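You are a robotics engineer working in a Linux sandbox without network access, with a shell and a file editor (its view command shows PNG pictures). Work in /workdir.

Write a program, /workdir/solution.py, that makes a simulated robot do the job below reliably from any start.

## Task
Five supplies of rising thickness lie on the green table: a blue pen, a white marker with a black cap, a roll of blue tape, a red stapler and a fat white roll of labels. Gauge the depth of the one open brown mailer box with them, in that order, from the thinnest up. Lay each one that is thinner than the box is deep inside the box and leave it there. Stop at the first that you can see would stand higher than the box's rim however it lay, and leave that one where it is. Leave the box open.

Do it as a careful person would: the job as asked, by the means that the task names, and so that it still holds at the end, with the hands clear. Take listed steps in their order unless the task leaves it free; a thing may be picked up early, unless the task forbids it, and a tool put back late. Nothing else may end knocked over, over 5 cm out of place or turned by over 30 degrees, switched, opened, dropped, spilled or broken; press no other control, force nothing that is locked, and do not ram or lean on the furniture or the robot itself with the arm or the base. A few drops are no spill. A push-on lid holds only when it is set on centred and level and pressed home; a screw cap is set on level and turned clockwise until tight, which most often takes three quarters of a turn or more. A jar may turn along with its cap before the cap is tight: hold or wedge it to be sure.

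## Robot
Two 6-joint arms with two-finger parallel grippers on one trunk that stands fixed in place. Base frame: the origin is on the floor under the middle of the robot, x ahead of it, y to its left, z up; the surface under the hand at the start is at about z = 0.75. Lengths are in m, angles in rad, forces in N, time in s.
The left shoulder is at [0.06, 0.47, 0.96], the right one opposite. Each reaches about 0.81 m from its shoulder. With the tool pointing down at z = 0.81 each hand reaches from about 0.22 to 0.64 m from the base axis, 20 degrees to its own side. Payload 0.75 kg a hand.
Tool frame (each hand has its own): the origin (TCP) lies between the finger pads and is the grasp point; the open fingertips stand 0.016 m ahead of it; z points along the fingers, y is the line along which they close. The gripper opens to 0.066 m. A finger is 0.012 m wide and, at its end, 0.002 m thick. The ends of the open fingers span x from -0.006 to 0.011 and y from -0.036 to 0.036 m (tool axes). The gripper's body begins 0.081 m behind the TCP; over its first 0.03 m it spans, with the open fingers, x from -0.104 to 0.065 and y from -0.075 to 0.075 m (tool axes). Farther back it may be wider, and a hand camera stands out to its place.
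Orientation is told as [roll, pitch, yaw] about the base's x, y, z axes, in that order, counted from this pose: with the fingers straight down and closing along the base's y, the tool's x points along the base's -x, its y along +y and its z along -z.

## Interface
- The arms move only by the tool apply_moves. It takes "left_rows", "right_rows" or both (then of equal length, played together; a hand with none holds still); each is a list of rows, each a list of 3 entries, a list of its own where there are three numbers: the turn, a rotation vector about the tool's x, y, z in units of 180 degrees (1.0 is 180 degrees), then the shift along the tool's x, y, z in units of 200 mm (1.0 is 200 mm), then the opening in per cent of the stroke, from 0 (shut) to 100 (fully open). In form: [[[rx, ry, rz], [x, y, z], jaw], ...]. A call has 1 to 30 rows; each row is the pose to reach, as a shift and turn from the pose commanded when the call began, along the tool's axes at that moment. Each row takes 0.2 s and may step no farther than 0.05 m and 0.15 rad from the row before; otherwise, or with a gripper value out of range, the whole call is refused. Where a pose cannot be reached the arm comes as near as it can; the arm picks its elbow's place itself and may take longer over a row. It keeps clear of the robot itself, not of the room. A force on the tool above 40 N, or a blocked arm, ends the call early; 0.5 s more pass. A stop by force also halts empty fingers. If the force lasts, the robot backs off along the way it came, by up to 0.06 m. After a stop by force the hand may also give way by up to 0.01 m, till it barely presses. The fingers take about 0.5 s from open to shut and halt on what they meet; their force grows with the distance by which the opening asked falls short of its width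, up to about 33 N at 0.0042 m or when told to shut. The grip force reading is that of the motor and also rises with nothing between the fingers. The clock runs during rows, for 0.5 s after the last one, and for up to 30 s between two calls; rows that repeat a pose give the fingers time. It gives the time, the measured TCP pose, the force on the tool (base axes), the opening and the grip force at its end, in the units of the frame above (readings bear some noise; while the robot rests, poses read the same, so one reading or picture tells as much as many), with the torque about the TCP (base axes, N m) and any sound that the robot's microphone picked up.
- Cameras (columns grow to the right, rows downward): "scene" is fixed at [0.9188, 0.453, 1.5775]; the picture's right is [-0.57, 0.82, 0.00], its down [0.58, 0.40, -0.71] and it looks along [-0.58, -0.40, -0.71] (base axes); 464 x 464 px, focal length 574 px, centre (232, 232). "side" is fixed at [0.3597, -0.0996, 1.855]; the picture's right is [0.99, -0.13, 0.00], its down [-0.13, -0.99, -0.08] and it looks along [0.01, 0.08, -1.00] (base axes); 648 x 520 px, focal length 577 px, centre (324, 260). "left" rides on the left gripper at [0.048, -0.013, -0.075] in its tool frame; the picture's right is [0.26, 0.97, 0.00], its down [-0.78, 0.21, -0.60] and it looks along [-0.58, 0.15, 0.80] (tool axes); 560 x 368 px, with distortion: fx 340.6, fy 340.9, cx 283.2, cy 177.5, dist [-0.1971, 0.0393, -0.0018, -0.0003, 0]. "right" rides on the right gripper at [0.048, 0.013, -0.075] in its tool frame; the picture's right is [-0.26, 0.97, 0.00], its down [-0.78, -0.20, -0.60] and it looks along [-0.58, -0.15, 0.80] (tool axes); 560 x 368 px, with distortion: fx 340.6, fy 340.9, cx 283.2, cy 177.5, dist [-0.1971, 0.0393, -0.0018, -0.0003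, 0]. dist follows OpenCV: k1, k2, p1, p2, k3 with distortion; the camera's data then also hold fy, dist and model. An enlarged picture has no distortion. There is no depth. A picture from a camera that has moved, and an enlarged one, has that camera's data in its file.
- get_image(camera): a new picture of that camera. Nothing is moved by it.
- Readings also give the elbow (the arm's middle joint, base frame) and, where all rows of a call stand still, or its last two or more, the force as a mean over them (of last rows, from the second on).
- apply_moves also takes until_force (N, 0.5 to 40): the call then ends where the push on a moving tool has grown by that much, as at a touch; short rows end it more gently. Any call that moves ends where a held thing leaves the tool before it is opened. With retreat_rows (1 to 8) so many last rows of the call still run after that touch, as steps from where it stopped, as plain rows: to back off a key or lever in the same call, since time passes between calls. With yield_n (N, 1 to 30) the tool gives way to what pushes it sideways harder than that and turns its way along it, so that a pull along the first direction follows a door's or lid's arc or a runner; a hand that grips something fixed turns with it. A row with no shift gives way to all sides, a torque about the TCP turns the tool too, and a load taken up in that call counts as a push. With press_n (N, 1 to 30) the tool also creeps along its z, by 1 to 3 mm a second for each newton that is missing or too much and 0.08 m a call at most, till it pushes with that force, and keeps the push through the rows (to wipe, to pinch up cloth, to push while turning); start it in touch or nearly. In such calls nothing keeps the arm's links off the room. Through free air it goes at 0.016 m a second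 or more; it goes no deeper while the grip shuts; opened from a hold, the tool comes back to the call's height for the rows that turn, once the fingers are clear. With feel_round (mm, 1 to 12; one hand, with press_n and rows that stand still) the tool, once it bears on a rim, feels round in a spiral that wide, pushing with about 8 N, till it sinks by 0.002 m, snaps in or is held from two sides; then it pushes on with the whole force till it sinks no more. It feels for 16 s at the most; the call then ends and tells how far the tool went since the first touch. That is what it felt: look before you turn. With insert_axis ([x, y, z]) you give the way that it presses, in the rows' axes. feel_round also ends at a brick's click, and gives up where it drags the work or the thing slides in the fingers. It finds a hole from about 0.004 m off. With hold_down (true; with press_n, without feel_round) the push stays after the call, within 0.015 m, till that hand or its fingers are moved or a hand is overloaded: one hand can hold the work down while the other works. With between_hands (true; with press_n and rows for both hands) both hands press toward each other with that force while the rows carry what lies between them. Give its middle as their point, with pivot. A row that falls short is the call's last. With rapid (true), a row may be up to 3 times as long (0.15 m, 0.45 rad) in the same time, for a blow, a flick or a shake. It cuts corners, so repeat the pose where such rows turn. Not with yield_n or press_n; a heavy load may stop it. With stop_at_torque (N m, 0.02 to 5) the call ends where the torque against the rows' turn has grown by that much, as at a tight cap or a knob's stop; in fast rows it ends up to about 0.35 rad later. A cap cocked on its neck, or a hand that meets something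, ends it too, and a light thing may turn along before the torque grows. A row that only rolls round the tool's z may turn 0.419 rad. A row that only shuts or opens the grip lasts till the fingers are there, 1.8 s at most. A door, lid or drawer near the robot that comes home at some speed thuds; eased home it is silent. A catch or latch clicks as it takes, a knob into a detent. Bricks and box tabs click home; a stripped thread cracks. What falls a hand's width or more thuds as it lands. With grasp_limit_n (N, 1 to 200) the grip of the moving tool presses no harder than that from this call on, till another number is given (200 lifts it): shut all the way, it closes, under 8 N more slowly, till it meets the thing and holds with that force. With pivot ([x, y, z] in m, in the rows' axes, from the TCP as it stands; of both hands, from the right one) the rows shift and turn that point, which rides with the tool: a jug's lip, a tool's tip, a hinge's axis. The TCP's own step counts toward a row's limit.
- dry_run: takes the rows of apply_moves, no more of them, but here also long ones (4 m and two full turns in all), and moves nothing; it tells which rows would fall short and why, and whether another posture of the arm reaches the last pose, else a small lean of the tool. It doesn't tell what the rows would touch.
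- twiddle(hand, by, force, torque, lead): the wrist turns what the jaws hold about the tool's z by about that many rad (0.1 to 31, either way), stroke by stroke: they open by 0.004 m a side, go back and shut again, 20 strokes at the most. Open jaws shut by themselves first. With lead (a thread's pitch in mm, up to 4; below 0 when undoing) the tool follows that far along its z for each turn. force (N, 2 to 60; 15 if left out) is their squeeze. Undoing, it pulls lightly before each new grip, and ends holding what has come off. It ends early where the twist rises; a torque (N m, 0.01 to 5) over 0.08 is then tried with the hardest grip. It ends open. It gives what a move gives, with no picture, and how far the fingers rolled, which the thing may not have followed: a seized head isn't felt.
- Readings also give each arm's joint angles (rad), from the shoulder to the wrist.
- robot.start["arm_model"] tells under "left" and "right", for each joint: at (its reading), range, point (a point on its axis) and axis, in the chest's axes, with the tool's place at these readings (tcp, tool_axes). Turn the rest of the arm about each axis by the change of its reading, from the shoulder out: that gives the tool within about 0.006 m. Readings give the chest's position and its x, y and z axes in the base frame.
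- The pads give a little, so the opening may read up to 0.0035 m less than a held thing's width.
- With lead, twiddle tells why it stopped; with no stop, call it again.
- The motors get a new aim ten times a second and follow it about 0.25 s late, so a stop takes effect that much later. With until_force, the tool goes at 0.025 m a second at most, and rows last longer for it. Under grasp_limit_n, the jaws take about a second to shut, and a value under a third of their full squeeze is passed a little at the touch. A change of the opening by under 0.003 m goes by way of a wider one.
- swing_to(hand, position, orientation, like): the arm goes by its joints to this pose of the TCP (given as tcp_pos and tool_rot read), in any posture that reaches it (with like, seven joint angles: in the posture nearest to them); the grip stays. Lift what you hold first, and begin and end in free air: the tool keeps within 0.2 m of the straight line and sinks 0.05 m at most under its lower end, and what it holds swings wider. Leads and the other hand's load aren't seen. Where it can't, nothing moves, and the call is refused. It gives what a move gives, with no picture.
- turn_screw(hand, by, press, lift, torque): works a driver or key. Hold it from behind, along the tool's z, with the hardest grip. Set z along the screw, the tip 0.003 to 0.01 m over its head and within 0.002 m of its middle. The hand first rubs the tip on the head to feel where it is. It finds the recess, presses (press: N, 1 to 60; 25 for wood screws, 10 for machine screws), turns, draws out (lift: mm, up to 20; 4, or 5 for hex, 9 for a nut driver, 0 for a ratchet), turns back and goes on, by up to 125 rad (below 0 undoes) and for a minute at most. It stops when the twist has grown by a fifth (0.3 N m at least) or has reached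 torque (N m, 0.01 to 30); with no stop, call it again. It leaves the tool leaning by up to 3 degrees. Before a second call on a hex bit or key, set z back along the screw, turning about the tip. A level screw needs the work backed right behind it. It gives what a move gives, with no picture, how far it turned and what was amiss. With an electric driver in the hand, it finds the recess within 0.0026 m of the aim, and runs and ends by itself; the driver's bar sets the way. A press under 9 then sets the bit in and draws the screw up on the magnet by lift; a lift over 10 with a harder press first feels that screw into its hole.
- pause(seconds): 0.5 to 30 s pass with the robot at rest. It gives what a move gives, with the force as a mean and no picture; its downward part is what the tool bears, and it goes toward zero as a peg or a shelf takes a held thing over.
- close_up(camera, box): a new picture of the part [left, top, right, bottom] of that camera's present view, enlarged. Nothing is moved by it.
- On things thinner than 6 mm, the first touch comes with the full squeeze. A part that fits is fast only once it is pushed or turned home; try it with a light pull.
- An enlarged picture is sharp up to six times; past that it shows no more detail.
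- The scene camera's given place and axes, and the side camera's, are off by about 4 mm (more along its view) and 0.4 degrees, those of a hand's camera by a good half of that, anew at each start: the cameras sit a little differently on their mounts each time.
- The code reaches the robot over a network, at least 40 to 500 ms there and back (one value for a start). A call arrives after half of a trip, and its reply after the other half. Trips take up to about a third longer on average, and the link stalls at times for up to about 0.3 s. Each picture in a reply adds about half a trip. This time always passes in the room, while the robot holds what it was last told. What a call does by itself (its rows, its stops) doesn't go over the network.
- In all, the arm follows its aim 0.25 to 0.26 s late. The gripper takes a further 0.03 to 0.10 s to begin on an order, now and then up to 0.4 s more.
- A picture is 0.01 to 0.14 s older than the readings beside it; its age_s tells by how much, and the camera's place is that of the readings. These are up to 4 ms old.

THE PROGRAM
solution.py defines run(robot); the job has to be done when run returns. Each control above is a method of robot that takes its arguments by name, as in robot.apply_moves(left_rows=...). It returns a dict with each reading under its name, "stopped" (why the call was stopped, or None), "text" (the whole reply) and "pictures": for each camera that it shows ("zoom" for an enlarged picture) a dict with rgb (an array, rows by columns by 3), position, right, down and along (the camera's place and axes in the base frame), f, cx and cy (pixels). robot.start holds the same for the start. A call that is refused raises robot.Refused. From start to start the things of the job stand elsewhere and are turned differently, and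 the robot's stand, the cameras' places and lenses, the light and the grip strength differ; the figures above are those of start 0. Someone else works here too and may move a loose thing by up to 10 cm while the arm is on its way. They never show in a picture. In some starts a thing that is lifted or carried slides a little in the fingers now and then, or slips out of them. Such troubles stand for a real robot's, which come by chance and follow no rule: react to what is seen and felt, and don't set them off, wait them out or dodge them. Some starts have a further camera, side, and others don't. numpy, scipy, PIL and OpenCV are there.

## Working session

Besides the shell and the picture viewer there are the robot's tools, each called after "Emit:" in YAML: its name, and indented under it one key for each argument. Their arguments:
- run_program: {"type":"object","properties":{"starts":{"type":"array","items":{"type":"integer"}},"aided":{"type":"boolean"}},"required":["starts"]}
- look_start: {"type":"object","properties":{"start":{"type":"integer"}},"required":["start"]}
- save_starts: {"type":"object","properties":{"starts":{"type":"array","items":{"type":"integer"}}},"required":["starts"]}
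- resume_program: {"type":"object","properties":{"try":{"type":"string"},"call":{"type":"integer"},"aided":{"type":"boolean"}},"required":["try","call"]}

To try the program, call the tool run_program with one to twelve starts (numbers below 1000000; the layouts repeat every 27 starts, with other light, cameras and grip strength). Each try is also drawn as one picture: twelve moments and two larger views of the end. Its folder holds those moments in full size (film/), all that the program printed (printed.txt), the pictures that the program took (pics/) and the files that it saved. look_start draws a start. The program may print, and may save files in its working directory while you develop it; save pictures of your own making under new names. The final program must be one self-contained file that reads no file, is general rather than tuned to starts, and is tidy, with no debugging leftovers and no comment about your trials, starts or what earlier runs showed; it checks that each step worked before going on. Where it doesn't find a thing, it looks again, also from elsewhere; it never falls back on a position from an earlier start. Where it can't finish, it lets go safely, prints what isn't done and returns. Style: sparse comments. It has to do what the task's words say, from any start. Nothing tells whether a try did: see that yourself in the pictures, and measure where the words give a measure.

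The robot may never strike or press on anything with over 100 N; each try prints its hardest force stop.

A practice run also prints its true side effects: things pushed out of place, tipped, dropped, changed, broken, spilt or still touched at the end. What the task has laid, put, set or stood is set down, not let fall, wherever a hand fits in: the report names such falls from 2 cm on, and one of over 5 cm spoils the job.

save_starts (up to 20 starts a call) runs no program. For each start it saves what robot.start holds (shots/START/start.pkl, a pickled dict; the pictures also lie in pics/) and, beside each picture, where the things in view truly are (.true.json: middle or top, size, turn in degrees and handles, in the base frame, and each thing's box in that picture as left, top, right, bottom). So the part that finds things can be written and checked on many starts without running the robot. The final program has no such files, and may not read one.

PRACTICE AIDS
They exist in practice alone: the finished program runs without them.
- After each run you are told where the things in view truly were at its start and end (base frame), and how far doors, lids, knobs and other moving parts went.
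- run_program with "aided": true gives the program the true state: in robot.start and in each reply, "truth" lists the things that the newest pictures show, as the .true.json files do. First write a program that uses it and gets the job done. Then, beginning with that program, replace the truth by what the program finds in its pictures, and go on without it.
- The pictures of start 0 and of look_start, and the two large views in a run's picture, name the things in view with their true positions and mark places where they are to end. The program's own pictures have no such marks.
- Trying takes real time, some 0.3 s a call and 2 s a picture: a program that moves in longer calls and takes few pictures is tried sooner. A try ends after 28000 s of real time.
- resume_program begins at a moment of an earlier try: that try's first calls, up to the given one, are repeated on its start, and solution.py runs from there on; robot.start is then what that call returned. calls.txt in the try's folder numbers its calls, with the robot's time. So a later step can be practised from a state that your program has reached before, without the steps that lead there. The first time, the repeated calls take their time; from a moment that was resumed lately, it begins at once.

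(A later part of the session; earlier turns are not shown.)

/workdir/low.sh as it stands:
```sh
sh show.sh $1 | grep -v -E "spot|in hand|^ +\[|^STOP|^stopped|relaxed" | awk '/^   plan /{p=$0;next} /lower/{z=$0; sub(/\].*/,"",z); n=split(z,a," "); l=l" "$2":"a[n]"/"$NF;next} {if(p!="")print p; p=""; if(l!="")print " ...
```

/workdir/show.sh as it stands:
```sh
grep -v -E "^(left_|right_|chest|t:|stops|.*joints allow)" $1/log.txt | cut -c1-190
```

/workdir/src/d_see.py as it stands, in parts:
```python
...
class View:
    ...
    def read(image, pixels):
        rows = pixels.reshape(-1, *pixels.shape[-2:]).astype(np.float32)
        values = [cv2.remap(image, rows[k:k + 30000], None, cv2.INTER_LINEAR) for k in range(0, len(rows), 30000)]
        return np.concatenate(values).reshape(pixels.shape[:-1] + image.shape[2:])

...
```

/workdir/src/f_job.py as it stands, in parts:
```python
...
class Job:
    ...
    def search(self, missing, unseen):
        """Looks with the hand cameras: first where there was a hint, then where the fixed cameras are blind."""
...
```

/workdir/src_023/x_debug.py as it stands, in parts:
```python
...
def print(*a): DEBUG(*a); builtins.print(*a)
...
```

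Emit:
run_program:
  starts: [57,63,71,74,79,80,55,61,77,78]
  aided: true

```text
start 57: the program ran to its end; ended at 558 s after 228 calls; force stops 6, the hardest at 40 N; side effects: none; picture: runs/027_start57/film.png
truly, at the start (base frame, m): pen middle [0.329, 0.115, 0.755], turned -45.0 degrees; mailer box top [0.67, -0.006, 0.753], turned 89.0 degrees; marker pen middle [0.408, -0.096, 0.759], turned 179.0 degrees; masking tape middle [0.37, 0.3, 0.762], turned 114.0 degrees; stapler middle [0.304, -0.224, 0.766], turned -15.0 degrees; front flap middle [0.395, 0.0, 1.148], turned to 90.0 degrees (shut 0.0, open 90.0); mailer box lid middle [0.463, -0.001, 0.97], turned to 112.2 degrees (shut 0.0, open 112.0); stapler arm middle [0.305, -0.224, 0.791], turned to -0.0 degrees (shut 0.0, open 9.0); dust flap middle [0.491, -0.169, 0.981], turned to 0.0 degrees (shut 0.0, open 60.0); dust flap middle [0.498, 0.165, 0.981], turned to 0.0 degrees (shut 0.0, open 60.0); label roll middle [0.37, -0.369, 0.803], turned -90.0 degrees
truly, at the end (base frame, m): pen middle [0.637, 0.073, 0.758], turned 1.0 degrees; mailer box top [0.671, -0.004, 0.753], turned 89.0 degrees; marker pen middle [0.614, -0.072, 0.762], turned 46.0 degrees; masking tape middle [0.663, 0.067, 0.773], turned -68.0 degrees; stapler middle [0.691, -0.055, 0.769], turned -115.0 degrees; label roll middle [0.37, -0.369, 0.803], turned -90.0 degrees; front flap middle [0.389, 0.002, 1.146], turned to 90.2 degrees (shut 0.0, open 90.0); dust flap middle [0.489, -0.168, 0.98], turned to 0.3 degrees (shut 0.0, open 60.0); dust flap middle [0.496, 0.167, 0.98], turned to 0.7 degrees (shut 0.0, open 60.0); mailer box lid middle [0.461, 0.0, 0.969], turned to 113.2 degrees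 (shut 0.0, open 112.0)
truly, parts that move: front flap turns from 0 (shut) to 90 (open) degrees: 90 at the start, 0 to 90.2 on the way, 90.2 at the end; mailer box lid turns from 0 (shut) to 112 (open) degrees: 112.2 at the start, 112.2 to 113.3 on the way, 113.2 at the end; stapler arm turns from 0 (shut) to 9 (open) degrees: -0 at the start, -0 to 0.1 on the way, -0 at the end; dust flap turns from 0 (shut) to 60 (open) degrees: 0 at the start, 0 to 0.1 on the way, 0.1 at the end; dust flap turns from 0 (shut) to 60 (open) degrees: 0 at the start, 0 to 0.4 on the way, 0.4 at the end; dust flap turns from 0 (shut) to 60 (open) degrees: 0 at the start, 0 to 0.2 on the way, 0 at the end; front flap turns from 0 (shut) to 90 (open) degrees: 0 at the start, 0 to 0 on the way, 0 at the end; front flap turns from 0 (shut) to 90 (open) degrees: 0 at the start, 0 to 0 on the way, 0 at the end
The box is 79 mm deep: it takes the pen, marker, tape, stapler.
Trying again: the left arm halted (stopped in row 3 (left hand): the force on the tool passed its limit at 40 N (the readings are from after the stop); the commanded pose is now the measured one).
Trying again: the marker is not where it was seen.
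Done.

start 63: the program ran to its end; ended at 759 s after 293 calls; force stops 0; side effects: none; picture: runs/027_start63/film.png
truly, at the start (base frame, m): pen middle [0.313, 0.076, 0.755], turned 15.0 degrees; mailer box top [0.684, -0.005, 0.753], turned 96.0 degrees; marker pen middle [0.406, -0.085, 0.759], turned 168.0 degrees; masking tape middle [0.297, 0.353, 0.762], turned -91.0 degrees; stapler middle [0.247, -0.288, 0.766], turned -47.0 degrees; front flap middle [0.41, -0.032, 1.148], turned to 90.0 degrees (shut 0.0, open 90.0); mailer box lid middle [0.478, -0.025, 0.97], turned to 112.2 degrees (shut 0.0, open 112.0); dust flap middle [0.493, 0.144, 0.981], turned to 0.0 degrees (shut 0.0, open 60.0); stapler arm middle [0.248, -0.289, 0.791], turned to -0.0 degrees (shut 0.0, open 9.0); dust flap middle [0.526, -0.189, 0.981], turned to 0.0 degrees (shut 0.0, open 60.0); label roll middle [0.353, -0.45, 0.803], turned -90.0 degrees
truly, at the end (base frame, m): pen middle [0.617, 0.097, 0.759], turned 130.0 degrees; mailer box top [0.665, 0.022, 0.753], turned 101.0 degrees; marker pen middle [0.616, 0.063, 0.761], turned 125.0 degrees; masking tape middle [0.595, 0.048, 0.778], turned -59.0 degrees; stapler middle [0.689, 0.092, 0.769], turned -60.0 degrees; dust flap middle [0.472, 0.152, 0.982], turned to -4.4 degrees (shut 0.0, open 60.0); label roll middle [0.353, -0.45, 0.803], turned -90.0 degrees
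truly, parts that move: front flap turns from 0 (shut) to 90 (open) degrees: 90 at the start, 90 to 91.5 on the way, 91.5 at the end; mailer box lid turns from 0 (shut) to 112 (open) degrees: 112.2 at the start, 107.7 to 112.2 on the way, 107.8 at the end; dust flap turns from 0 (shut) to 60 (open) degrees: 0 at the start, 0 to 0 on the way, 0 at the end; stapler arm turns from 0 (shut) to 9 (open) degrees: -0 at the start, -0 to 0.2 on the way, -0 at the end; dust flap turns from 0 (shut) to 60 (open) degrees: 0 at the start, 0 to 0 on the way, 0 at the end; dust flap turns from 0 (shut) to 60 (open) degrees: 0 at the start, -4.6 to 2.5 on the way, -4.4 at the end; mailer box lid turns from 0 (shut) to 112 (open) degrees: 112.2 at the start, 111 to 112.2 on the way, 111 at the end; front flap turns from 0 (shut) to 90 (open) degrees: 90 at the start, 90 to 90 on the way, 90 at the end
The box is 78 mm deep: it takes the pen, marker, tape, stapler.
Trying again: the left arm halted (stopped in row 8 (left hand): the held thing left the tool; the commanded pose is now the measured one).
Trying again: the left arm halted (stopped in row 1 (left hand): the held thing left the tool; the commanded pose is now the measured one).
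Trying again: the marker is not where it was seen.
Done.

start 71: the program ran to its end; ended at 710 s after 284 calls; force stops 0; side effects: none; picture: runs/027_start71/film.png
truly, at the start (base frame, m): pen middle [0.383, 0.106, 0.755], turned -101.0 degrees; mailer box top [0.648, 0.047, 0.753], turned 89.0 degrees; marker pen middle [0.225, -0.128, 0.759], turned -115.0 degrees; masking tape middle [0.341, 0.32, 0.762], turned -142.0 degrees; stapler middle [0.341, -0.263, 0.766], turned 124.0 degrees; dust flap middle [0.471, -0.118, 0.981], turned to 0.0 degrees (shut 0.0, open 60.0); mailer box lid middle [0.441, 0.049, 0.97], turned to 112.2 degrees (shut 0.0, open 112.0); front flap middle [0.373, 0.05, 1.148], turned to 90.0 degrees (shut 0.0, open 90.0); dust flap middle [0.475, 0.216, 0.981], turned to 0.0 degrees (shut 0.0, open 60.0); stapler arm middle [0.34, -0.262, 0.791], turned to -0.0 degrees (shut 0.0, open 9.0); bagged grey top middle [0.529, -0.441, 0.783], turned -91.0 degrees; label roll middle [0.315, -0.45, 0.803], turned -90.0 degrees; bagged light blue top middle [0.529, -0.472, 0.798], turned -88.0 degrees; bagged black top middle [0.557, -0.434, 0.764], turned -92.0 degrees; bagged rainbow top middle [0.585, -0.512, 0.815], turned -93.0 degrees; mailer box middle [0.647, 0.047, 0.792], turned 89.0 degrees
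truly, at the end (base frame, m): pen middle [0.604, -0.038, 0.759], turned 168.0 degrees; mailer box top [0.648, 0.047, 0.753], turned 89.0 degrees; marker pen middle [0.616, 0.11, 0.761], turned 107.0 degrees; masking tape middle [0.583, 0.065, 0.775], turned 64.0 degrees; stapler middle [0.69, 0.084, 0.769], turned -62.0 degrees; front flap middle [0.373, 0.05, 1.149], turned to 90.5 degrees (shut 0.0, open 90.0); label roll middle [0.315, -0.45, 0.803], turned -90.0 degrees; mailer box lid middle [0.441, 0.049, 0.971], turned to 112.0 degrees (shut 0.0, open 112.0); dust flap middle [0.475, 0.218, 0.981], turned to 2.7 degrees (shut 0.0, open 60.0); dust flap middle [0.471, -0.12, 0.981], turned to 2.7 degrees (shut 0.0, open 60.0)
truly, parts that move: dust flap turns from 0 (shut) to 60 (open) degrees: 0 at the start, 0 to 1.8 on the way, 1.8 at the end; mailer box lid turns from 0 (shut) to 112 (open) degrees: 112.2 at the start, 112 to 112.4 on the way, 112 at the end; front flap turns from 0 (shut) to 90 (open) degrees: 90 at the start, 90 to 90.5 on the way, 90.5 at the end; dust flap turns from 0 (shut) to 60 (open) degrees: 0 at the start, 0 to 0 on the way, 0 at the end; stapler arm turns from 0 (shut) to 9 (open) degrees: -0 at the start, -0 to 0.1 on the way, -0 at the end; front flap turns from 0 (shut) to 90 (open) degrees: 90 at the start, 90 to 90.4 on the way, 90.4 at the end; front flap turns from 0 (shut) to 90 (open) degrees: 0 at the start, 0 to 0 on the way, 0 at the end; dust flap turns from 0 (shut) to 60 (open) degrees: 0 at the start, 0 to 0 on the way, 0 at the end
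The box is 81 mm deep: it takes the pen, marker, tape, stapler.
Done.

start 74: the program ran to its end; ended at 655 s after 317 calls; force stops 2, the hardest at 40 N; side effects: stapler was dropped, not set down; picture: runs/027_start74/film.png
truly, at the start (base frame, m): pen middle [0.307, 0.162, 0.755], turned -68.0 degrees; mailer box top [0.65, 0.023, 0.753], turned 100.0 degrees; marker pen middle [0.243, -0.106, 0.759], turned -71.0 degrees; masking tape middle [0.368, 0.458, 0.762], turned -24.0 degrees; stapler middle [0.368, -0.229, 0.766], turned 137.0 degrees; dust flap middle [0.447, 0.156, 0.981], turned to 0.0 degrees (shut 0.0, open 60.0); mailer box lid middle [0.446, -0.014, 0.97], turned to 112.2 degrees (shut 0.0, open 112.0); front flap middle [0.379, -0.027, 1.148], turned to 90.0 degrees (shut 0.0, open 90.0); dust flap middle [0.508, -0.173, 0.981], turned to 0.0 degrees (shut 0.0, open 60.0); stapler arm middle [0.367, -0.228, 0.791], turned to -0.0 degrees (shut 0.0, open 9.0); label roll middle [0.32, -0.358, 0.803], turned -90.0 degrees; bagged navy top middle [0.617, 0.477, 0.782], turned -88.0 degrees; mailer box middle [0.649, 0.023, 0.792], turned 100.0 degrees; bagged checked shirt middle [0.672, 0.491, 0.763], turned -89.0 degrees
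truly, at the end (base frame, m): pen middle [0.546, 0.038, 0.757], turned -41.0 degrees; mailer box top [0.647, 0.025, 0.753], turned 101.0 degrees; marker pen middle [0.715, 0.123, 0.761], turned -63.0 degrees; masking tape middle [0.567, 0.0, 0.771], turned 144.0 degrees; stapler middle [0.644, 0.038, 0.769], turned 114.0 degrees; label roll middle [0.32, -0.358, 0.803], turned -90.0 degrees; dust flap middle [0.441, 0.159, 0.981], turned to 4.9 degrees (shut 0.0, open 60.0); front flap middle [0.374, -0.027, 1.148], turned to 91.2 degrees (shut 0.0, open 90.0); mailer box lid middle [0.442, -0.014, 0.97], turned to 112.5 degrees (shut 0.0, open 112.0)
truly, parts that move: dust flap turns from 0 (shut) to 60 (open) degrees: 0 at the start, 0 to 1.6 on the way, 1.6 at the end; mailer box lid turns from 0 (shut) to 112 (open) degrees: 112.2 at the start, 112.1 to 112.5 on the way, 112.5 at the end; front flap turns from 0 (shut) to 90 (open) degrees: 90 at the start, 0 to 91.2 on the way, 91.2 at the end; dust flap turns from 0 (shut) to 60 (open) degrees: 0 at the start, 0 to 1.7 on the way, 1.7 at the end; stapler arm turns from 0 (shut) to 9 (open) degrees: -0 at the start, -0 to 1 on the way, -0 at the end; dust flap turns from 0 (shut) to 60 (open) degrees: 0 at the start, 0 to 4.9 on the way, 4.9 at the end; front flap turns from 0 (shut) to 90 (open) degrees: 0 at the start, 0 to 0 on the way, 0 at the end; front flap turns from 0 (shut) to 90 (open) degrees: 90 at the start, 90 to 90.3 on the way, 90.3 at the end
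The box is 80 mm deep: it takes the pen, marker, tape, stapler.
Trying again: the right arm halted (stopped in row 13 (right hand): the held thing left the tool; the commanded pose is now the measured one).
Trying again: the stapler met something before it was down.
Trying again: the stapler met something before it was down.
Trying again: the stapler met something before it was down.
Trying again: the stapler met something before it was down.
Trying again: the stapler met something before it was down.
Trying again: the stapler met something before it was down.
Trying again: the stapler met something before it was down.
Trying again: the stapler met something before it was down.
Trying again: the stapler met something before it was down.
Done.

start 79: the program ran to its end; ended at 715 s after 238 calls; force stops 0; side effects: none; picture: runs/027_start79/film.png
truly, at the start (base frame, m): pen middle [0.352, 0.035, 0.755], turned -11.0 degrees; mailer box top [0.633, -0.034, 0.753], turned 101.0 degrees; marker pen middle [0.23, -0.057, 0.759], turned -79.0 degrees; masking tape middle [0.398, 0.296, 0.762], turned 122.0 degrees; stapler middle [0.326, -0.363, 0.766], turned 31.0 degrees; mailer box lid middle [0.429, -0.074, 0.97], turned to 112.2 degrees (shut 0.0, open 112.0); dust flap middle [0.429, 0.097, 0.981], turned to 0.0 degrees (shut 0.0, open 60.0); front flap middle [0.363, -0.087, 1.148], turned to 90.0 degrees (shut 0.0, open 90.0); dust flap middle [0.493, -0.232, 0.981], turned to 0.0 degrees (shut 0.0, open 60.0); stapler arm middle [0.327, -0.362, 0.791], turned to -0.0 degrees (shut 0.0, open 9.0); label roll middle [0.32, -0.488, 0.803], turned -90.0 degrees
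truly, at the end (base frame, m): pen middle [0.635, -0.14, 0.759], turned -161.0 degrees; mailer box top [0.634, -0.039, 0.753], turned 101.0 degrees; marker pen middle [0.554, -0.02, 0.762], turned -39.0 degrees; masking tape middle [0.558, -0.041, 0.78], turned 160.0 degrees; stapler middle [0.655, 0.008, 0.769], turned 121.0 degrees; front flap middle [0.355, -0.091, 1.145], turned to 90.4 degrees (shut 0.0, open 90.0); dust flap middle [0.427, 0.094, 0.98], turned to 2.1 degrees (shut 0.0, open 60.0); mailer box lid middle [0.427, -0.077, 0.969], turned to 113.6 degrees (shut 0.0, open 112.0); label roll middle [0.32, -0.488, 0.803], turned -90.0 degrees; dust flap middle [0.489, -0.237, 0.98], turned to 2.1 degrees (shut 0.0, open 60.0)
truly, parts that move: mailer box lid turns from 0 (shut) to 112 (open) degrees: 112.2 at the start, 112.2 to 113.6 on the way, 113.6 at the end; dust flap turns from 0 (shut) to 60 (open) degrees: 0 at the start, 0 to 0.1 on the way, 0.1 at the end; front flap turns from 0 (shut) to 90 (open) degrees: 90 at the start, 0 to 90.4 on the way, 90.4 at the end; dust flap turns from 0 (shut) to 60 (open) degrees: 0 at the start, 0 to 0.3 on the way, 0.3 at the end; stapler arm turns from 0 (shut) to 9 (open) degrees: -0 at the start, -0 to 2.5 on the way, -0 at the end; dust flap turns from 0 (shut) to 60 (open) degrees: 0 at the start, 0 to 0.5 on the way, 0.5 at the end; dust flap turns from 0 (shut) to 60 (open) degrees: 0 at the start, 0 to 0 on the way, 0 at the end; front flap turns from 0 (shut) to 90 (open) degrees: 0 at the start, 0 to 0 on the way, 0 at the end
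The box is 79 mm deep: it takes the pen, marker, tape, stapler.
Trying again: the fingers did not get the marker.
Done.

start 80: the program ran to its end; ended at 553 s after 207 calls; force stops 0; side effects: none; picture: runs/027_start80/film.png
truly, at the start (base frame, m): pen middle [0.258, 0.266, 0.755], turned 157.0 degrees; mailer box top [0.55, 0.107, 0.753], turned 87.0 degrees; marker pen middle [0.302, 0.056, 0.759], turned -18.0 degrees; masking tape middle [0.276, 0.488, 0.762], turned 116.0 degrees; stapler middle [0.297, -0.16, 0.766], turned -15.0 degrees; dust flap middle [0.384, 0.283, 0.981], turned to 0.0 degrees (shut 0.0, open 60.0); mailer box lid middle [0.343, 0.118, 0.97], turned to 112.2 degrees (shut 0.0, open 112.0); label roll middle [0.253, -0.35, 0.803], turned -90.0 degrees; bagged light blue top middle [0.579, -0.372, 0.798], turned -88.0 degrees; bagged rainbow top middle [0.635, -0.412, 0.815], turned -93.0 degrees; bagged navy top middle [0.617, 0.527, 0.782], turned -88.0 degrees; bagged grey top middle [0.579, -0.341, 0.783], turned -91.0 degrees; front flap middle [0.275, 0.121, 1.148], turned to 90.0 degrees (shut 0.0, open 90.0); bagged black top middle [0.607, -0.334, 0.764], turned -92.0 degrees; bagged checked shirt middle [0.672, 0.541, 0.763], turned -89.0 degrees; mailer box middle [0.549, 0.107, 0.792], turned 87.0 degrees
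truly, at the end (base frame, m): pen middle [0.501, 0.178, 0.757], turned 108.0 degrees; mailer box top [0.55, 0.107, 0.753], turned 87.0 degrees; marker pen middle [0.638, 0.148, 0.762], turned -85.0 degrees; masking tape middle [0.569, 0.184, 0.765], turned -125.0 degrees; stapler middle [0.563, 0.04, 0.769], turned -118.0 degrees; front flap middle [0.269, 0.122, 1.146], turned to 90.3 degrees (shut 0.0, open 90.0); mailer box lid middle [0.34, 0.118, 0.969], turned to 113.2 degrees (shut 0.0, open 112.0); label roll middle [0.253, -0.35, 0.803], turned -90.0 degrees; dust flap middle [0.381, 0.284, 0.98], turned to 1.8 degrees (shut 0.0, open 60.0); dust flap middle [0.363, -0.052, 0.98], turned to 1.8 degrees (shut 0.0, open 60.0)
truly, parts that move: dust flap turns from 0 (shut) to 60 (open) degrees: 0 at the start, 0 to 0 on the way, 0 at the end; mailer box lid turns from 0 (shut) to 112 (open) degrees: 112.2 at the start, 112.2 to 113.8 on the way, 113.2 at the end; front flap turns from 0 (shut) to 90 (open) degrees: 90 at the start, 90 to 90.3 on the way, 90.3 at the end; dust flap turns from 0 (shut) to 60 (open) degrees: 0 at the start, 0 to 0 on the way, 0 at the end; stapler arm turns from 0 (shut) to 9 (open) degrees: -0 at the start, -0 to 0.3 on the way, -0 at the end; dust flap turns from 0 (shut) to 60 (open) degrees: 0 at the start, 0 to 0 on the way, 0 at the end; front flap turns from 0 (shut) to 90 (open) degrees: 0 at the start, 0 to 0 on the way, 0 at the end; front flap turns from 0 (shut) to 90 (open) degrees: 0 at the start, 0 to 0 on the way, 0 at the end
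The box is 80 mm deep: it takes the pen, marker, tape, stapler.
Trying again: the marker cannot be gripped as planned.
Done.

start 55: the program ran to its end; ended at 363 s after 178 calls; force stops 0; side effects: none; picture: runs/027_start55/film.png
truly, at the start (base frame, m): pen middle [0.285, 0.078, 0.755], turned -77.0 degrees; mailer box top [0.635, -0.056, 0.753], turned -178.0 degrees; marker pen middle [0.33, -0.141, 0.759], turned -107.0 degrees; masking tape middle [0.245, 0.222, 0.762], turned 3.0 degrees; stapler middle [0.36, -0.356, 0.766], turned -50.0 degrees; dust flap middle [0.475, -0.236, 0.981], turned to 0.2 degrees (shut 0.0, open 60.0); stapler arm middle [0.361, -0.357, 0.791], turned to -0.0 degrees (shut 0.0, open 9.0); mailer box lid middle [0.643, -0.261, 0.971], turned to 111.5 degrees (shut 0.0, open 112.0); front flap middle [0.646, -0.324, 1.151], turned to 85.0 degrees (shut 0.0, open 90.0); mailer box middle [0.635, -0.057, 0.792], turned -178.0 degrees; label roll middle [0.245, -0.55, 0.803], turned -90.0 degrees; dust flap middle [0.809, -0.223, 0.981], turned to 0.1 degrees (shut 0.0, open 60.0)
truly, at the end (base frame, m): pen middle [0.61, -0.108, 0.757], turned -158.0 degrees; mailer box top [0.636, -0.055, 0.753], turned -178.0 degrees; marker pen middle [0.572, 0.009, 0.762], turned 13.0 degrees; masking tape middle [0.67, -0.121, 0.771], turned -31.0 degrees; stapler middle [0.573, -0.055, 0.769], turned 15.0 degrees; dust flap middle [0.475, -0.236, 0.981], turned to 0.6 degrees (shut 0.0, open 60.0); label roll middle [0.245, -0.55, 0.803], turned -90.0 degrees
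truly, parts that move: dust flap turns from 0 (shut) to 60 (open) degrees: 0.2 at the start, 0.2 to 0.4 on the way, 0.4 at the end; stapler arm turns from 0 (shut) to 9 (open) degrees: -0 at the start, -0 to 0.1 on the way, -0 at the end; mailer box lid turns from 0 (shut) to 112 (open) degrees: 111.5 at the start, 111.5 to 111.9 on the way, 111.9 at the end; front flap turns from 0 (shut) to 90 (open) degrees: 85 at the start, 0 to 85 on the way, 0 at the end; dust flap turns from 0 (shut) to 60 (open) degrees: 0.1 at the start, 0.1 to 0.2 on the way, 0.2 at the end; dust flap turns from 0 (shut) to 60 (open) degrees: 0.2 at the start, 0.2 to 0.6 on the way, 0.6 at the end; front flap turns from 0 (shut) to 90 (open) degrees: 0 at the start, 0 to 0 on the way, 0 at the end; front flap turns from 0 (shut) to 90 (open) degrees: 85 at the start, 85 to 85 on the way, 85 at the end
The box is 80 mm deep: it takes the pen, marker, tape, stapler.
Trying again: the tape is not where it was seen.
Done.

start 61: the simulator could not run this start; take another

start 77: the program ran to its end; ended at 439 s after 195 calls; force stops 1, the hardest at 40 N; side effects: none; picture: runs/027_start77/film.png
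truly, at the start (base frame, m): pen middle [0.359, -0.025, 0.755], turned 118.0 degrees; mailer box top [0.62, -0.026, 0.753], turned 172.0 degrees; marker pen middle [0.267, -0.02, 0.759], turned 85.0 degrees; masking tape middle [0.354, 0.341, 0.762], turned 49.0 degrees; stapler middle [0.394, -0.272, 0.766], turned -178.0 degrees; dust flap middle [0.43, -0.177, 0.981], turned to 0.0 degrees (shut 0.0, open 60.0); stapler arm middle [0.393, -0.272, 0.791], turned to -0.0 degrees (shut 0.0, open 9.0); mailer box lid middle [0.591, -0.231, 0.97], turned to 112.2 degrees (shut 0.0, open 112.0); front flap middle [0.582, -0.299, 1.148], turned to 90.0 degrees (shut 0.0, open 90.0); mailer box middle [0.62, -0.027, 0.792], turned 172.0 degrees
truly, at the end (base frame, m): pen middle [0.58, -0.034, 0.757], turned 150.0 degrees; mailer box top [0.62, -0.026, 0.753], turned 172.0 degrees; marker pen middle [0.637, 0.036, 0.763], turned 124.0 degrees; masking tape middle [0.525, -0.076, 0.765], turned -53.0 degrees; stapler middle [0.555, 0.024, 0.769], turned -30.0 degrees; dust flap middle [0.43, -0.177, 0.981], turned to 0.1 degrees (shut 0.0, open 60.0); label roll middle [0.331, -0.5, 0.803], turned -90.0 degrees
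truly, parts that move: dust flap turns from 0 (shut) to 60 (open) degrees: 0 at the start, 0 to 0.1 on the way, 0.1 at the end; stapler arm turns from 0 (shut) to 9 (open) degrees: -0 at the start, -0 to 0.8 on the way, -0 at the end; mailer box lid turns from 0 (shut) to 112 (open) degrees: 112.2 at the start, 112.2 to 112.2 on the way, 112.2 at the end; front flap turns from 0 (shut) to 90 (open) degrees: 90 at the start, 0 to 90 on the way, 90 at the end; dust flap turns from 0 (shut) to 60 (open) degrees: 0 at the start, 0 to 0 on the way, 0 at the end; dust flap turns from 0 (shut) to 60 (open) degrees: 0 at the start, 0 to 0.1 on the way, 0.1 at the end; front flap turns from 0 (shut) to 90 (open) degrees: 90 at the start, 90 to 90 on the way, 90 at the end; front flap turns from 0 (shut) to 90 (open) degrees: 0 at the start, 0 to 0 on the way, 0 at the end
The box is 81 mm deep: it takes the pen, marker, tape, stapler.
Done.

start 78: the program ran to its end; ended at 416 s after 201 calls; force stops 0; side effects: none; picture: runs/027_start78/film.png
truly, at the start (base frame, m): pen middle [0.265, 0.288, 0.755], turned 122.0 degrees; mailer box top [0.569, 0.123, 0.753], turned 168.0 degrees; marker pen middle [0.267, 0.1, 0.759], turned 8.0 degrees; masking tape middle [0.336, 0.482, 0.762], turned -83.0 degrees; stapler middle [0.239, -0.086, 0.766], turned -61.0 degrees; dust flap middle [0.37, -0.015, 0.981], turned to 0.0 degrees (shut 0.0, open 60.0); stapler arm middle [0.24, -0.087, 0.791], turned to -0.0 degrees (shut 0.0, open 9.0); mailer box lid middle [0.527, -0.08, 0.97], turned to 112.2 degrees (shut 0.0, open 112.0); front flap middle [0.514, -0.147, 1.148], turned to 90.0 degrees (shut 0.0, open 90.0); mailer box middle [0.569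, 0.122, 0.792], turned 168.0 degrees; dust flap middle [0.698, -0.083, 0.981], turned to 0.0 degrees (shut 0.0, open 60.0); bagged navy top middle [0.617, 0.527, 0.782], turned -88.0 degrees; label roll middle [0.243, -0.35, 0.803], turned -90.0 degrees
truly, at the end (base frame, m): pen middle [0.486, 0.204, 0.758], turned 71.0 degrees; mailer box top [0.565, 0.122, 0.753], turned 169.0 degrees; marker pen middle [0.668, 0.169, 0.762], turned 119.0 degrees; masking tape middle [0.627, 0.066, 0.765], turned 103.0 degrees; stapler middle [0.533, 0.151, 0.769], turned 63.0 degrees; label roll middle [0.243, -0.35, 0.803], turned -90.0 degrees; dust flap middle [0.366, -0.024, 0.98], turned to 0.8 degrees (shut 0.0, open 60.0)
truly, parts that move: dust flap turns from 0 (shut) to 60 (open) degrees: 0 at the start, 0 to 0 on the way, 0 at the end; stapler arm turns from 0 (shut) to 9 (open) degrees: -0 at the start, -0 to 1.8 on the way, -0 at the end; mailer box lid turns from 0 (shut) to 112 (open) degrees: 112.2 at the start, 112.2 to 114.5 on the way, 114.5 at the end; front flap turns from 0 (shut) to 90 (open) degrees: 90 at the start, 0 to 90.1 on the way, 90.1 at the end; dust flap turns from 0 (shut) to 60 (open) degrees: 0 at the start, 0 to 0 on the way, 0 at the end; dust flap turns from 0 (shut) to 60 (open) degrees: 0 at the start, 0 to 0.8 on the way, 0.8 at the end; front flap turns from 0 (shut) to 90 (open) degrees: 90 at the start, 90 to 90 on the way, 90 at the end; front flap turns from 0 (shut) to 90 (open) degrees: 0 at the start, 0 to 0 on the way, 0 at the end
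The box is 82 mm deep: it takes the pen, marker, tape, stapler.
Trying again: the left arm halted (stopped in row 9 (left hand): the held thing left the tool; the commanded pose is now the measured one).
Done.
```

```bash
cd /workdir; sh low.sh runs/027_start74 | awk '/===== stapler/{f=1} f' | head -150
```

```text
===== stapler
go left room [  20.   57.   78. 1012. ends [ 20. 124. len 1149 s e [-0.24  2.14
go right room [  49.  116.  100. 1012. ends [49. 97. len 606 s e [-0.24  2.14
box [0.652 0.022 [100.4 112.4 0.0794 0.53 False | err [ 2. -1. 0.4 lid 112.3
   plan stapler [ 0.055  0.238 -0.425  0.804  0.     0.341  0.     0.032  0.106 -0.003  0.314  0.361 -0.061 5.97
   relay stapler [-0.788  0.    -0.346 -0.969  0.     0.031  0.     0.    -0.057  0.017  1.754  0.     0.    0.0
go right room [  43.   38.   88. 1012. ends [97. 43. len 585 s e [0.31 1.9 
  follow stapler [ 9.  -5.2  4.8  1.9 0.37 0.48 | err [ 6. -4. 5 tilt 0 z [0.75, 0.782
   lower 14:15.2/6.4 11:11.5/6.7 8:7.5/5.7 5:4.3/5.1 2:1.1/6.8 -1:-0.5/9.2
  width 0.0374 short -0.5
  lay at [0.304 0.015 1.754 0.75  sink 0.0
go right room [41. 37. 88. 84. ends [54. 41. len 495 s e [0.8  0.97
   TEXT 179 stopped in row 13 (right hand): the held thing left the tool; the commanded pose is now the measured one
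Trying again: the right arm halted (stopped in row 13 (right hand): the held thing left the tool; the commanded pose is now the measured one).
go right room [  42.  105.   98. 1012. ends [42. 97. len 711 s e [-0.24  2.14
box [0.652 0.022 [100.4 112.4 0.0794 0.53 False | err [ 2. -1. 0.4 lid 112.3
   plan stapler [ 0.055  1.    -0.425  0.804  0.002  0.365  0.     0.025  0.107 -0.002  0.316  0.325 -0.068 5.93
   relay stapler [-0.569  0.    -0.074 -0.941 -0.     0.001  0.     0.    -0.06   0.028  1.584  0.     0.    0.0
go right room [  53.   38.   96. 1012. ends [97. 55. len 579 s e [0.58 1.43
  follow stapler [10.5 -9.7  4.4  2.7 0.46 0.48 | err [ 8. -6. 4 tilt 0 z [0.75, 0.782
   lower 14:14.3/4.9 11:11.4/4.9 8:6.9/4.8 5:5.1/4.4 2:1.6/5.1 -1:-0.9/7.9
  width 0.0375 short -0.9
  lay at [0.3   0.028 1.584 0.75  sink 0.0
go right room [ 43.  38.  96. 124. ends [66. 43. len 243 s e [0.81 0.95
box [0.652 0.022 [100.2 112.4 0.0795 0.52 False | err [ 2. -1. 0.2 lid 112.3
  swing -0.15 0 planned slope 0.0 | err [ 5. -7. 2 tilt 2 z [0.847, 0.884
go right room [ 44.  35. 101. 133. ends [44. 61. len 66 s e [0.9  1.03
   lower 14:15.3/3.5 11:12.5/4.2 8:7.5/3.0 5:5.8/3.0 2:2.8/2.3 -1:0.1/3.0 -4:-1.5/4.9 -7:-1.8/9.0 -10:-1.9/12.3
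  before release 0.0375 | err [  2. -12. 3 tilt 1 z [0.751, 0.784
  follow stapler [2.3 5.8 0.6 3.8 0.51 0.59 | err [ 5. -6. 3 tilt 0 z [0.75, 0.782
go right room [  46.   21.  103. 1012. ends [55. 97. len 729 s e [-0.24  2.14
box [0.652 0.022 [100.3 112.3 0.0794 0.53 False | err [ 2. -1. 0.3 lid 112.3
   plan stapler [ 0.055 -1.    -0.425  0.804  0.     0.393  0.     0.002  0.105 -0.003  0.313  0.307 -0.071 4.79
go left room [  41.   39.   86. 1012. ends [124.  41. len 570 s e [0.42 1.78
  follow stapler [ 0.8 -8.8 -1.4  7.8 0.49 0.59 | err [ 1. -6. -1 tilt 0 z [0.75, 0.782
   lower 14:11.7/5.5 11:7.8/6.3 8:5.4/5.6 5:1.8/4.7 2:-1.4/5.7
  width 0.033 short -1.4
  lay at [0.663 0.081 2.042 0.753 sink 0.021
go left room [37. 47. 44. 20. ends [49. 41. len 966 s e [1.01 0.58
   backstop 1043 [-0.06  0.27  0.97 [ 1.23  0.38  1.86 -1.97  1.45  0.09 [ 48. 140. 103.  -7. 158. 106.
go right room [  43.  134.  103. 1012. ends [97. 43. len 543 s e [0.38 1.97
go left room [ 40. 109.  44.  47. ends [40. 41. len 30 s e [1.01 0.58
box [0.654 0.019 [100.6 112.4 0.0789 0.42 False | err [ 4. -4. 0.6 lid 112.3
  swing 0.6 0 planned slope 0.31 | err [-20.  -1. -5 tilt 68 z [0.817, 0.972
go left room [28. 47. 44. 46. ends [41. 28. len 87 s e [1.06 0.7 
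   lower 14:32.3/11.8
Trying again: the stapler met something before it was down.
   plan stapler [ 0.055  0.    -0.425  0.804  0.     0.393  0.     0.002  0.106 -0.002  0.314  0.306 -0.075 6.25
  lay at [0.663 0.082 2.042 0.753 sink 0.021
box [0.653 0.021 [100.3 112.4 0.079 0.42 False | err [ 3. -2. 0.3 lid 112.4
  swing 0.6 0 planned slope 0.31 | err [-24.   5. -5 tilt 64 z [0.759, 0.912
go left room [24. 47. 47. 46. ends [24. 28. len 99 s e [1.06 0.71
   lower 14:30.9/12.0
Trying again: the stapler met something before it was down.
   plan stapler [ 0.055  0.    -0.425  0.804  0.     0.393  0.     0.002  0.105 -0.003  0.314  0.309 -0.075 7.75
  lay at [0.663 0.082 2.041 0.753 sink 0.021
box [0.653 0.019 [100.3 112.5 0.0786 0.42 False | err [ 3. -4. 0.3 lid 112.5
  swing 0.6 0 planned slope 0.31 | err [-31.   2. -4 tilt 62 z [0.763, 0.915
go left room [24. 47. 48. 46. ends [24. 28. len 96 s e [1.06 0.71
   lower 14:30.2/10.5
Trying again: the stapler met something before it was down.
   plan stapler [ 0.055  0.    -0.425  0.804  0.     0.393  0.     0.002  0.105 -0.003  0.314  0.309 -0.075 9.25
  lay at [0.663 0.082 2.041 0.753 sink 0.021
box [0.653 0.021 [100.4 112.5 0.0786 0.41 False | err [ 3. -2. 0.4 lid 112.6
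  swing 0.45 0 planned slope 0.31 | err [-29.  -2. -2 tilt 61 z [0.76, 0.91
go left room [26. 47. 48. 46. ends [26. 28. len 96 s e [1.06 0.71
   lower 14:28.7/10.8
Trying again: the stapler met something before it was down.
   plan stapler [ 0.055  0.    -0.425  0.804  0.     0.393  0.     0.002  0.105 -0.003  0.314  0.309 -0.075 10.75
  lay at [0.663 0.082 2.041 0.753 sink 0.021
box [0.654 0.019 [100.3 112.6 0.0781 0.43 False | err [ 4. -4. 0.3 lid 112.6
  swing 0.45 0 planned slope 0.31 | err [-26.  -2. -2 tilt 57 z [0.759, 0.904
go left room [24. 47. 48. 46. ends [24. 28. len 105 s e [1.06 0.71
   lower 14:27.7/10.8
Trying again: the stapler met something before it was down.
   plan stapler [ 0.055  0.    -0.425  0.804  0.     0.393  0.     0.002  0.104 -0.008  0.287  0.528  0.005 11.91
  lay at [0.673 0.061 2.041 0.753 sink 0.034
box [0.653 0.019 [100.4 112.6 0.0787 0.42 False | err [ 3. -4. 0.4 lid 112.7
  swing 0.6 0 planned slope 0.53 | err [-19. -28. -2 tilt 54 z [0.757, 0.899
go left room [18. 45. 59. 42. ends [27. 18. len 189 s e [1.   0.91
   lower 14:37.1/-5.2
Trying again: the stapler met something before it was down.
   plan stapler [ 0.055  0.    -0.425  0.804  0.     0.393  0.     0.002  0.11   0.006  0.465  0.194  0.064 12.35
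  lay at [0.649 0.093 2.229 0.753 sink 0.014
box [0.654 0.02  [100.3 112.7 0.0787 0.44 False | err [ 4. -3. 0.3 lid 112.8
  swing 0.45 0 planned slope 0.19 | err [-50.  21. 4 tilt 63 z [0.78, 0.932
go left room [14. 49. 44. 40. ends [14. 20. len 177 s e [1.08 0.65
   lower 14:30.4/11.4
Trying again: the stapler met something before it was down.
   plan stapler [ 0.055  0.    -0.425  0.804  0.     0.393  0.     0.002  0.104 -0.008  0.286  0.537  0.001 13.77
  lay at [0.674 0.061 2.039 0.753 sink 0.034
box [0.649 0.024 [100.8 112.4 0.079 0.42 False | err [ 3. -2. -0.2 lid 112.2
  swing 0.3 0 planned slope 0.54 | err [ -3. -40. -17 tilt 42 z [0.758, 0.885
go left room [17. 50. 47. 42. ends [18. 17. len 237 s e [0.99 0.92
   TEXT 284 stopped in row 21 (left hand): the force on the tool passed its limit at 40 N (the readings are from after the stop); the commanded pose is now the measu
   TEXT 286 stopped in row 10 (left hand): the force on the tool passed its limit at 40 N (the readings are from after the stop); the commanded pose is now the measu
   lower 14:32.6/-7.7
Trying again: the stapler met something before it was down.
   plan stapler [ 0.055  0.    -0.425  0.804  0.     0.393  0.     0.002  0.11   0.007  0.483  0.197  0.092 14.19
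  lay at [0.648 0.093 2.253 0.753 sink 0.014
box [0.648 0.024 [101.  112.4 0.0797 0.46 False | err [ 2. -2. -0.0 lid 112.3
  swing 0.45 0 planned slope 0.2 | err [-43.  16. 5 tilt 59 z [0.765, 0.914
go left room [15. 49. 45. 40. ends [15. 19. len 195 s e [1.08 0.64
   lower 14:26.1/8.5 11:25.7/8.3
Trying again: the stapler met something before it was down.
   plan stapler [ 0.055  0.    -0.425  0.804  0.     0.393  0.     0.002  0.087  0.05  -0.037  0.318  0.007 13.53
  lay at [0.594 0.046 1.717 0.753 sink 0.022
box [0.649 0.022 [101.1 112.5 0.0786 0.44 False | err [ 3. -4. 0.1 lid 112.3
  swing 0.3 0 planned slope 0.32 | err [-71. -57. -39 tilt 35 z [0.751, 0.865
go left room [15. 33. 47. 25. ends [15. 15. len 156 s e [1.05 0.74
   lower 14:19.2/5.7 11:18.5/7.5 8:17.9/9.0 5:17.6/9.5
  before release 0.0339 | err [-24.  -9. -6 tilt 42 z [0.758, 0.881
  follow stapler [41.1 -8.6  6.3  0.5 0.16 0.5 | err [-9. -1. -9 tilt 0 z [0.753, 0.785
go left room [  18.   63.   57. 1012. ends [ 18. 124. len 1143 s e [-0.24  2.14
go right room [  48.  168.  103. 1012. ends [48. 97. len 543 s e [-0.24  2.14
box [0.648 0.024 [101.  112.5 0.0802 0.51 False | err [ 1. -1. 0.0 lid 112.5
Done.
```

View /workdir/runs/027_start74/film.png

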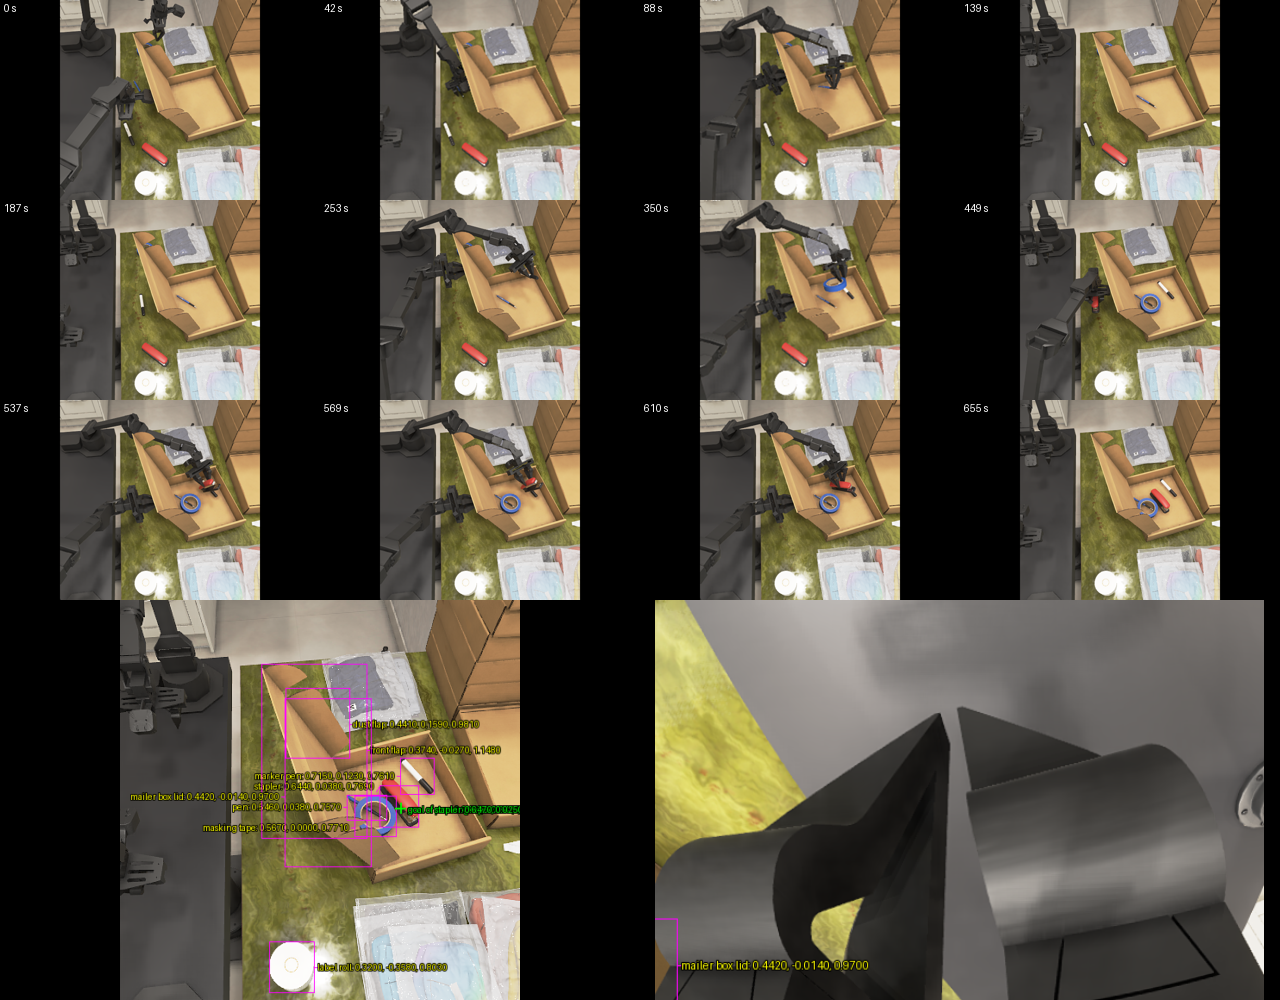

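```bash
cd /workdir; cat > t_sw2.py <<'E'
import glob,re,sys,math
for d in sorted(glob.glob('runs/02[2-9]_*')+glob.glob('runs/03*_*')):
    try: L=open(d+'/log.txt').read().split('\n')
    except: continue
    name=None;w=None;lvl=None;out=[]
    for i,l in enumerate(L):
        if l.startswith('====='): name=l.split()[1]
        if name!=sys.argv[1]: continue
        if l.startswith('  width'): w=l.split()[1]
        if l.startswith('  lay at'): z=float(l.replace(']','').split('sink')[0].split()[-1]); sink=l.split()[-1]
        if l.startswith('  swing'):
            m=re.search(r'swing (\S+) \S+ planned slope (\S+) .*tilt (\S+)',l)
            if m and z>0.751:
                rel=next((re.search(r'tilt (\S+) z (.*)',x).groups() for x in L[i:i+40] if 'before release' in x and 'tilt' in x),None)
                ih=L[i-1].split()[-1] if 'in hand' in L[i-1] else ''
                print(d[5:],'w',w,'est',m[1],'q',ih,'slope',m[2],'true tilt',round(math.radians(float(m[3])),2),'sink',sink,'release',rel)
E
python t_sw2.py stapler
```

```text
022_start1 w 0.0324 est -0.01 q -0.11] slope 0.09 true tilt 0.14 sink 0.006 release ('7', '[0.754, 0.804]')
022_start25 w 0.0317 est 0.15 q -0.11] slope 0.57 true tilt 0.61 sink 0.036 release ('35', '[0.757, 0.871]')
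023_start3 w 0.0321 est 0.02 q -0.08] slope -0.54 true tilt 0.45 sink 0.035 release ('26', '[0.762, 0.857]')
023_start30 w 0.0319 est 0.05 q -0.13] slope -0.58 true tilt 0.44 sink 0.036 release ('20', '[0.771, 0.854]')
023_start36 w 0.0323 est 0.66 q -0.14] slope 0.6 true tilt 1.76 sink 0.037 release ('101', '[0.756, 0.91]')
023_start44 w 0.0319 est 0.12 q ] slope -0.6 true tilt 0.44 sink 0.037 release ('25', '[0.761, 0.857]')
023_start47 w 0.0321 est 0.1 q -0.11] slope -0.18 true tilt 0.19 sink 0.013 release ('10', '[0.758, 0.811]')
023_start52 w 0.0324 est 0.15 q -0.07] slope 0.13 true tilt 0.17 sink 0.01 release ('9', '[0.756, 0.81]')
023_start53 w 0.0323 est -0.16 q -0.05] slope -0.09 true tilt 0.16 sink 0.007 release ('9', '[0.769, 0.811]')
023_start9 w 0.0323 est 0.04 q -0.07] slope -0.6 true tilt 0.65 sink 0.037 release ('31', '[0.752, 0.859]')
024_start36 w 0.0333 est 0.15 q 0.86 slope 0.6 true tilt 0.56 sink 0.037 release ('33', '[0.752, 0.862]')
024_start47 w 0.033 est 0.15 q 0.55 slope -0.29 true tilt 0.3 sink 0.02 release ('18', '[0.766, 0.843]')
024_start9 w 0.034 est -0.15 q 0.8 slope -0.38 true tilt 0.49 sink 0.026 release ('29', '[0.775, 0.874]')
025_start27 w 0.0325 est 0.0 q 0.83 slope -0.07 true tilt 0.12 sink 0.005 release ('8', '[0.76, 0.804]')
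025_start29 w 0.0316 est 0.0 q 0.78 slope -0.08 true tilt 0.1 sink 0.006 release ('6', '[0.76, 0.806]')
025_start31 w 0.0342 est 0.0 q 0.87 slope -0.0 true tilt 0.09 sink 0.0 release ('2', '[0.753, 0.791]')
025_start32 w 0.0321 est 0.0 q 0.81 slope -0.26 true tilt 0.24 sink 0.018 release ('12', '[0.764, 0.827]')
025_start33 w 0.0316 est 0.0 q 0.87 slope 0.0 true tilt 0.05 sink 0.0 release ('2', '[0.756, 0.791]')
025_start35 w 0.0318 est 0.15 q 0.78 slope 0.2 true tilt 0.28 sink 0.014 release ('15', '[0.764, 0.828]')
025_start37 w 0.0319 est 0.15 q 0.78 slope -0.0 true tilt 0.24 sink 0.0 release ('15', '[0.756, 0.822]')
025_start39 w 0.0346 est -0.3 q 0.83 slope 0.16 true tilt 0.37 sink 0.011 release ('11', '[0.752, 0.803]')
026_start40 w 0.0373 est 0.15 q 0.82 slope 0.0 true tilt 0.05 sink 0.0 release ('2', '[0.753, 0.789]')
026_start41 w 0.0373 est -0.15 q 0.88 slope 0.0 true tilt 0.07 sink 0.001 release ('4', '[0.754, 0.793]')
026_start42 w 0.0375 est 0.15 q 0.66 slope 0.0 true tilt 0.12 sink 0.0 release ('2', '[0.753, 0.789]')
026_start43 w 0.0374 est -0.3 q 0.88 slope 0.0 true tilt 0.03 sink 0.0 release ('1', '[0.755, 0.79]')
026_start45 w 0.034 est 0.15 q 0.82 slope -0.1 true tilt 0.23 sink 0.007 release ('12', '[0.752, 0.807]')
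026_start46 w 0.0318 est 0.0 q 0.79 slope 0.0 true tilt 0.14 sink 0.0 release ('8', '[0.758, 0.807]')
026_start48 w 0.0302 est -0.15 q 0.75 slope 0.0 true tilt 0.17 sink 0.0 release ('10', '[0.765, 0.813]')
026_start49 w 0.0316 est 0.0 q 0.84 slope -0.31 true tilt 0.3 sink 0.021 release ('15', '[0.769, 0.841]')
027_start55 w 0.0325 est -0.3 q 0.85 slope -0.05 true tilt 0.16 sink 0.004 release ('9', '[0.762, 0.805]')
027_start57 w 0.031 est -0.15 q 0.67 slope 0.59 true tilt 0.61 sink 0.037 release ('35', '[0.751, 0.866]')
027_start63 w 0.0318 est -0.45 q 0.6 slope 0.42 true tilt 0.33 sink 0.028 release ('20', '[0.758, 0.839]')
027_start71 w 0.0304 est 0.15 q 0.92 slope -0.58 true tilt 0.56 sink 0.036 release ('32', '[0.757, 0.866]')
027_start74 w 0.033 est 0.6 q 0.72 slope 0.31 true tilt 1.19 sink 0.021 release None
027_start74 w 0.033 est 0.6 q 0.69 slope 0.31 true tilt 1.12 sink 0.021 release None
027_start74 w 0.033 est 0.6 q 0.69 slope 0.31 true tilt 1.08 sink 0.021 release None
027_start74 w 0.033 est 0.45 q 0.64 slope 0.31 true tilt 1.06 sink 0.021 release None
027_start74 w 0.033 est 0.45 q 0.68 slope 0.31 true tilt 0.99 sink 0.021 release None
027_start74 w 0.033 est 0.6 q 0.66 slope 0.53 true tilt 0.94 sink 0.034 release None
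027_start74 w 0.033 est 0.45 q 0.72 slope 0.19 true tilt 1.1 sink 0.014 release None
027_start74 w 0.033 est 0.3 q 0.73 slope 0.54 true tilt 0.73 sink 0.034 release None
027_start74 w 0.033 est 0.45 q 0.65 slope 0.2 true tilt 1.03 sink 0.014 release ('42', '[0.758, 0.881]')
027_start74 w 0.033 est 0.3 q 0.69 slope 0.32 true tilt 0.61 sink 0.022 release ('42', '[0.758, 0.881]')
027_start77 w 0.0328 est 0.0 q 0.87 slope 0.18 true tilt 0.17 sink 0.013 release ('10', '[0.753, 0.812]')
027_start78 w 0.0379 est -0.3 q 0.83 slope 0.0 true tilt 0.19 sink 0.0 release ('3', '[0.753, 0.787]')
027_start79 w 0.0318 est -0.15 q 0.79 slope 0.43 true tilt 0.42 sink 0.029 release ('24', '[0.768, 0.86]')
027_start80 w 0.0321 est 0.15 q 0.83 slope -0.2 true tilt 0.24 sink 0.014 release ('14', '[0.762, 0.831]')
```

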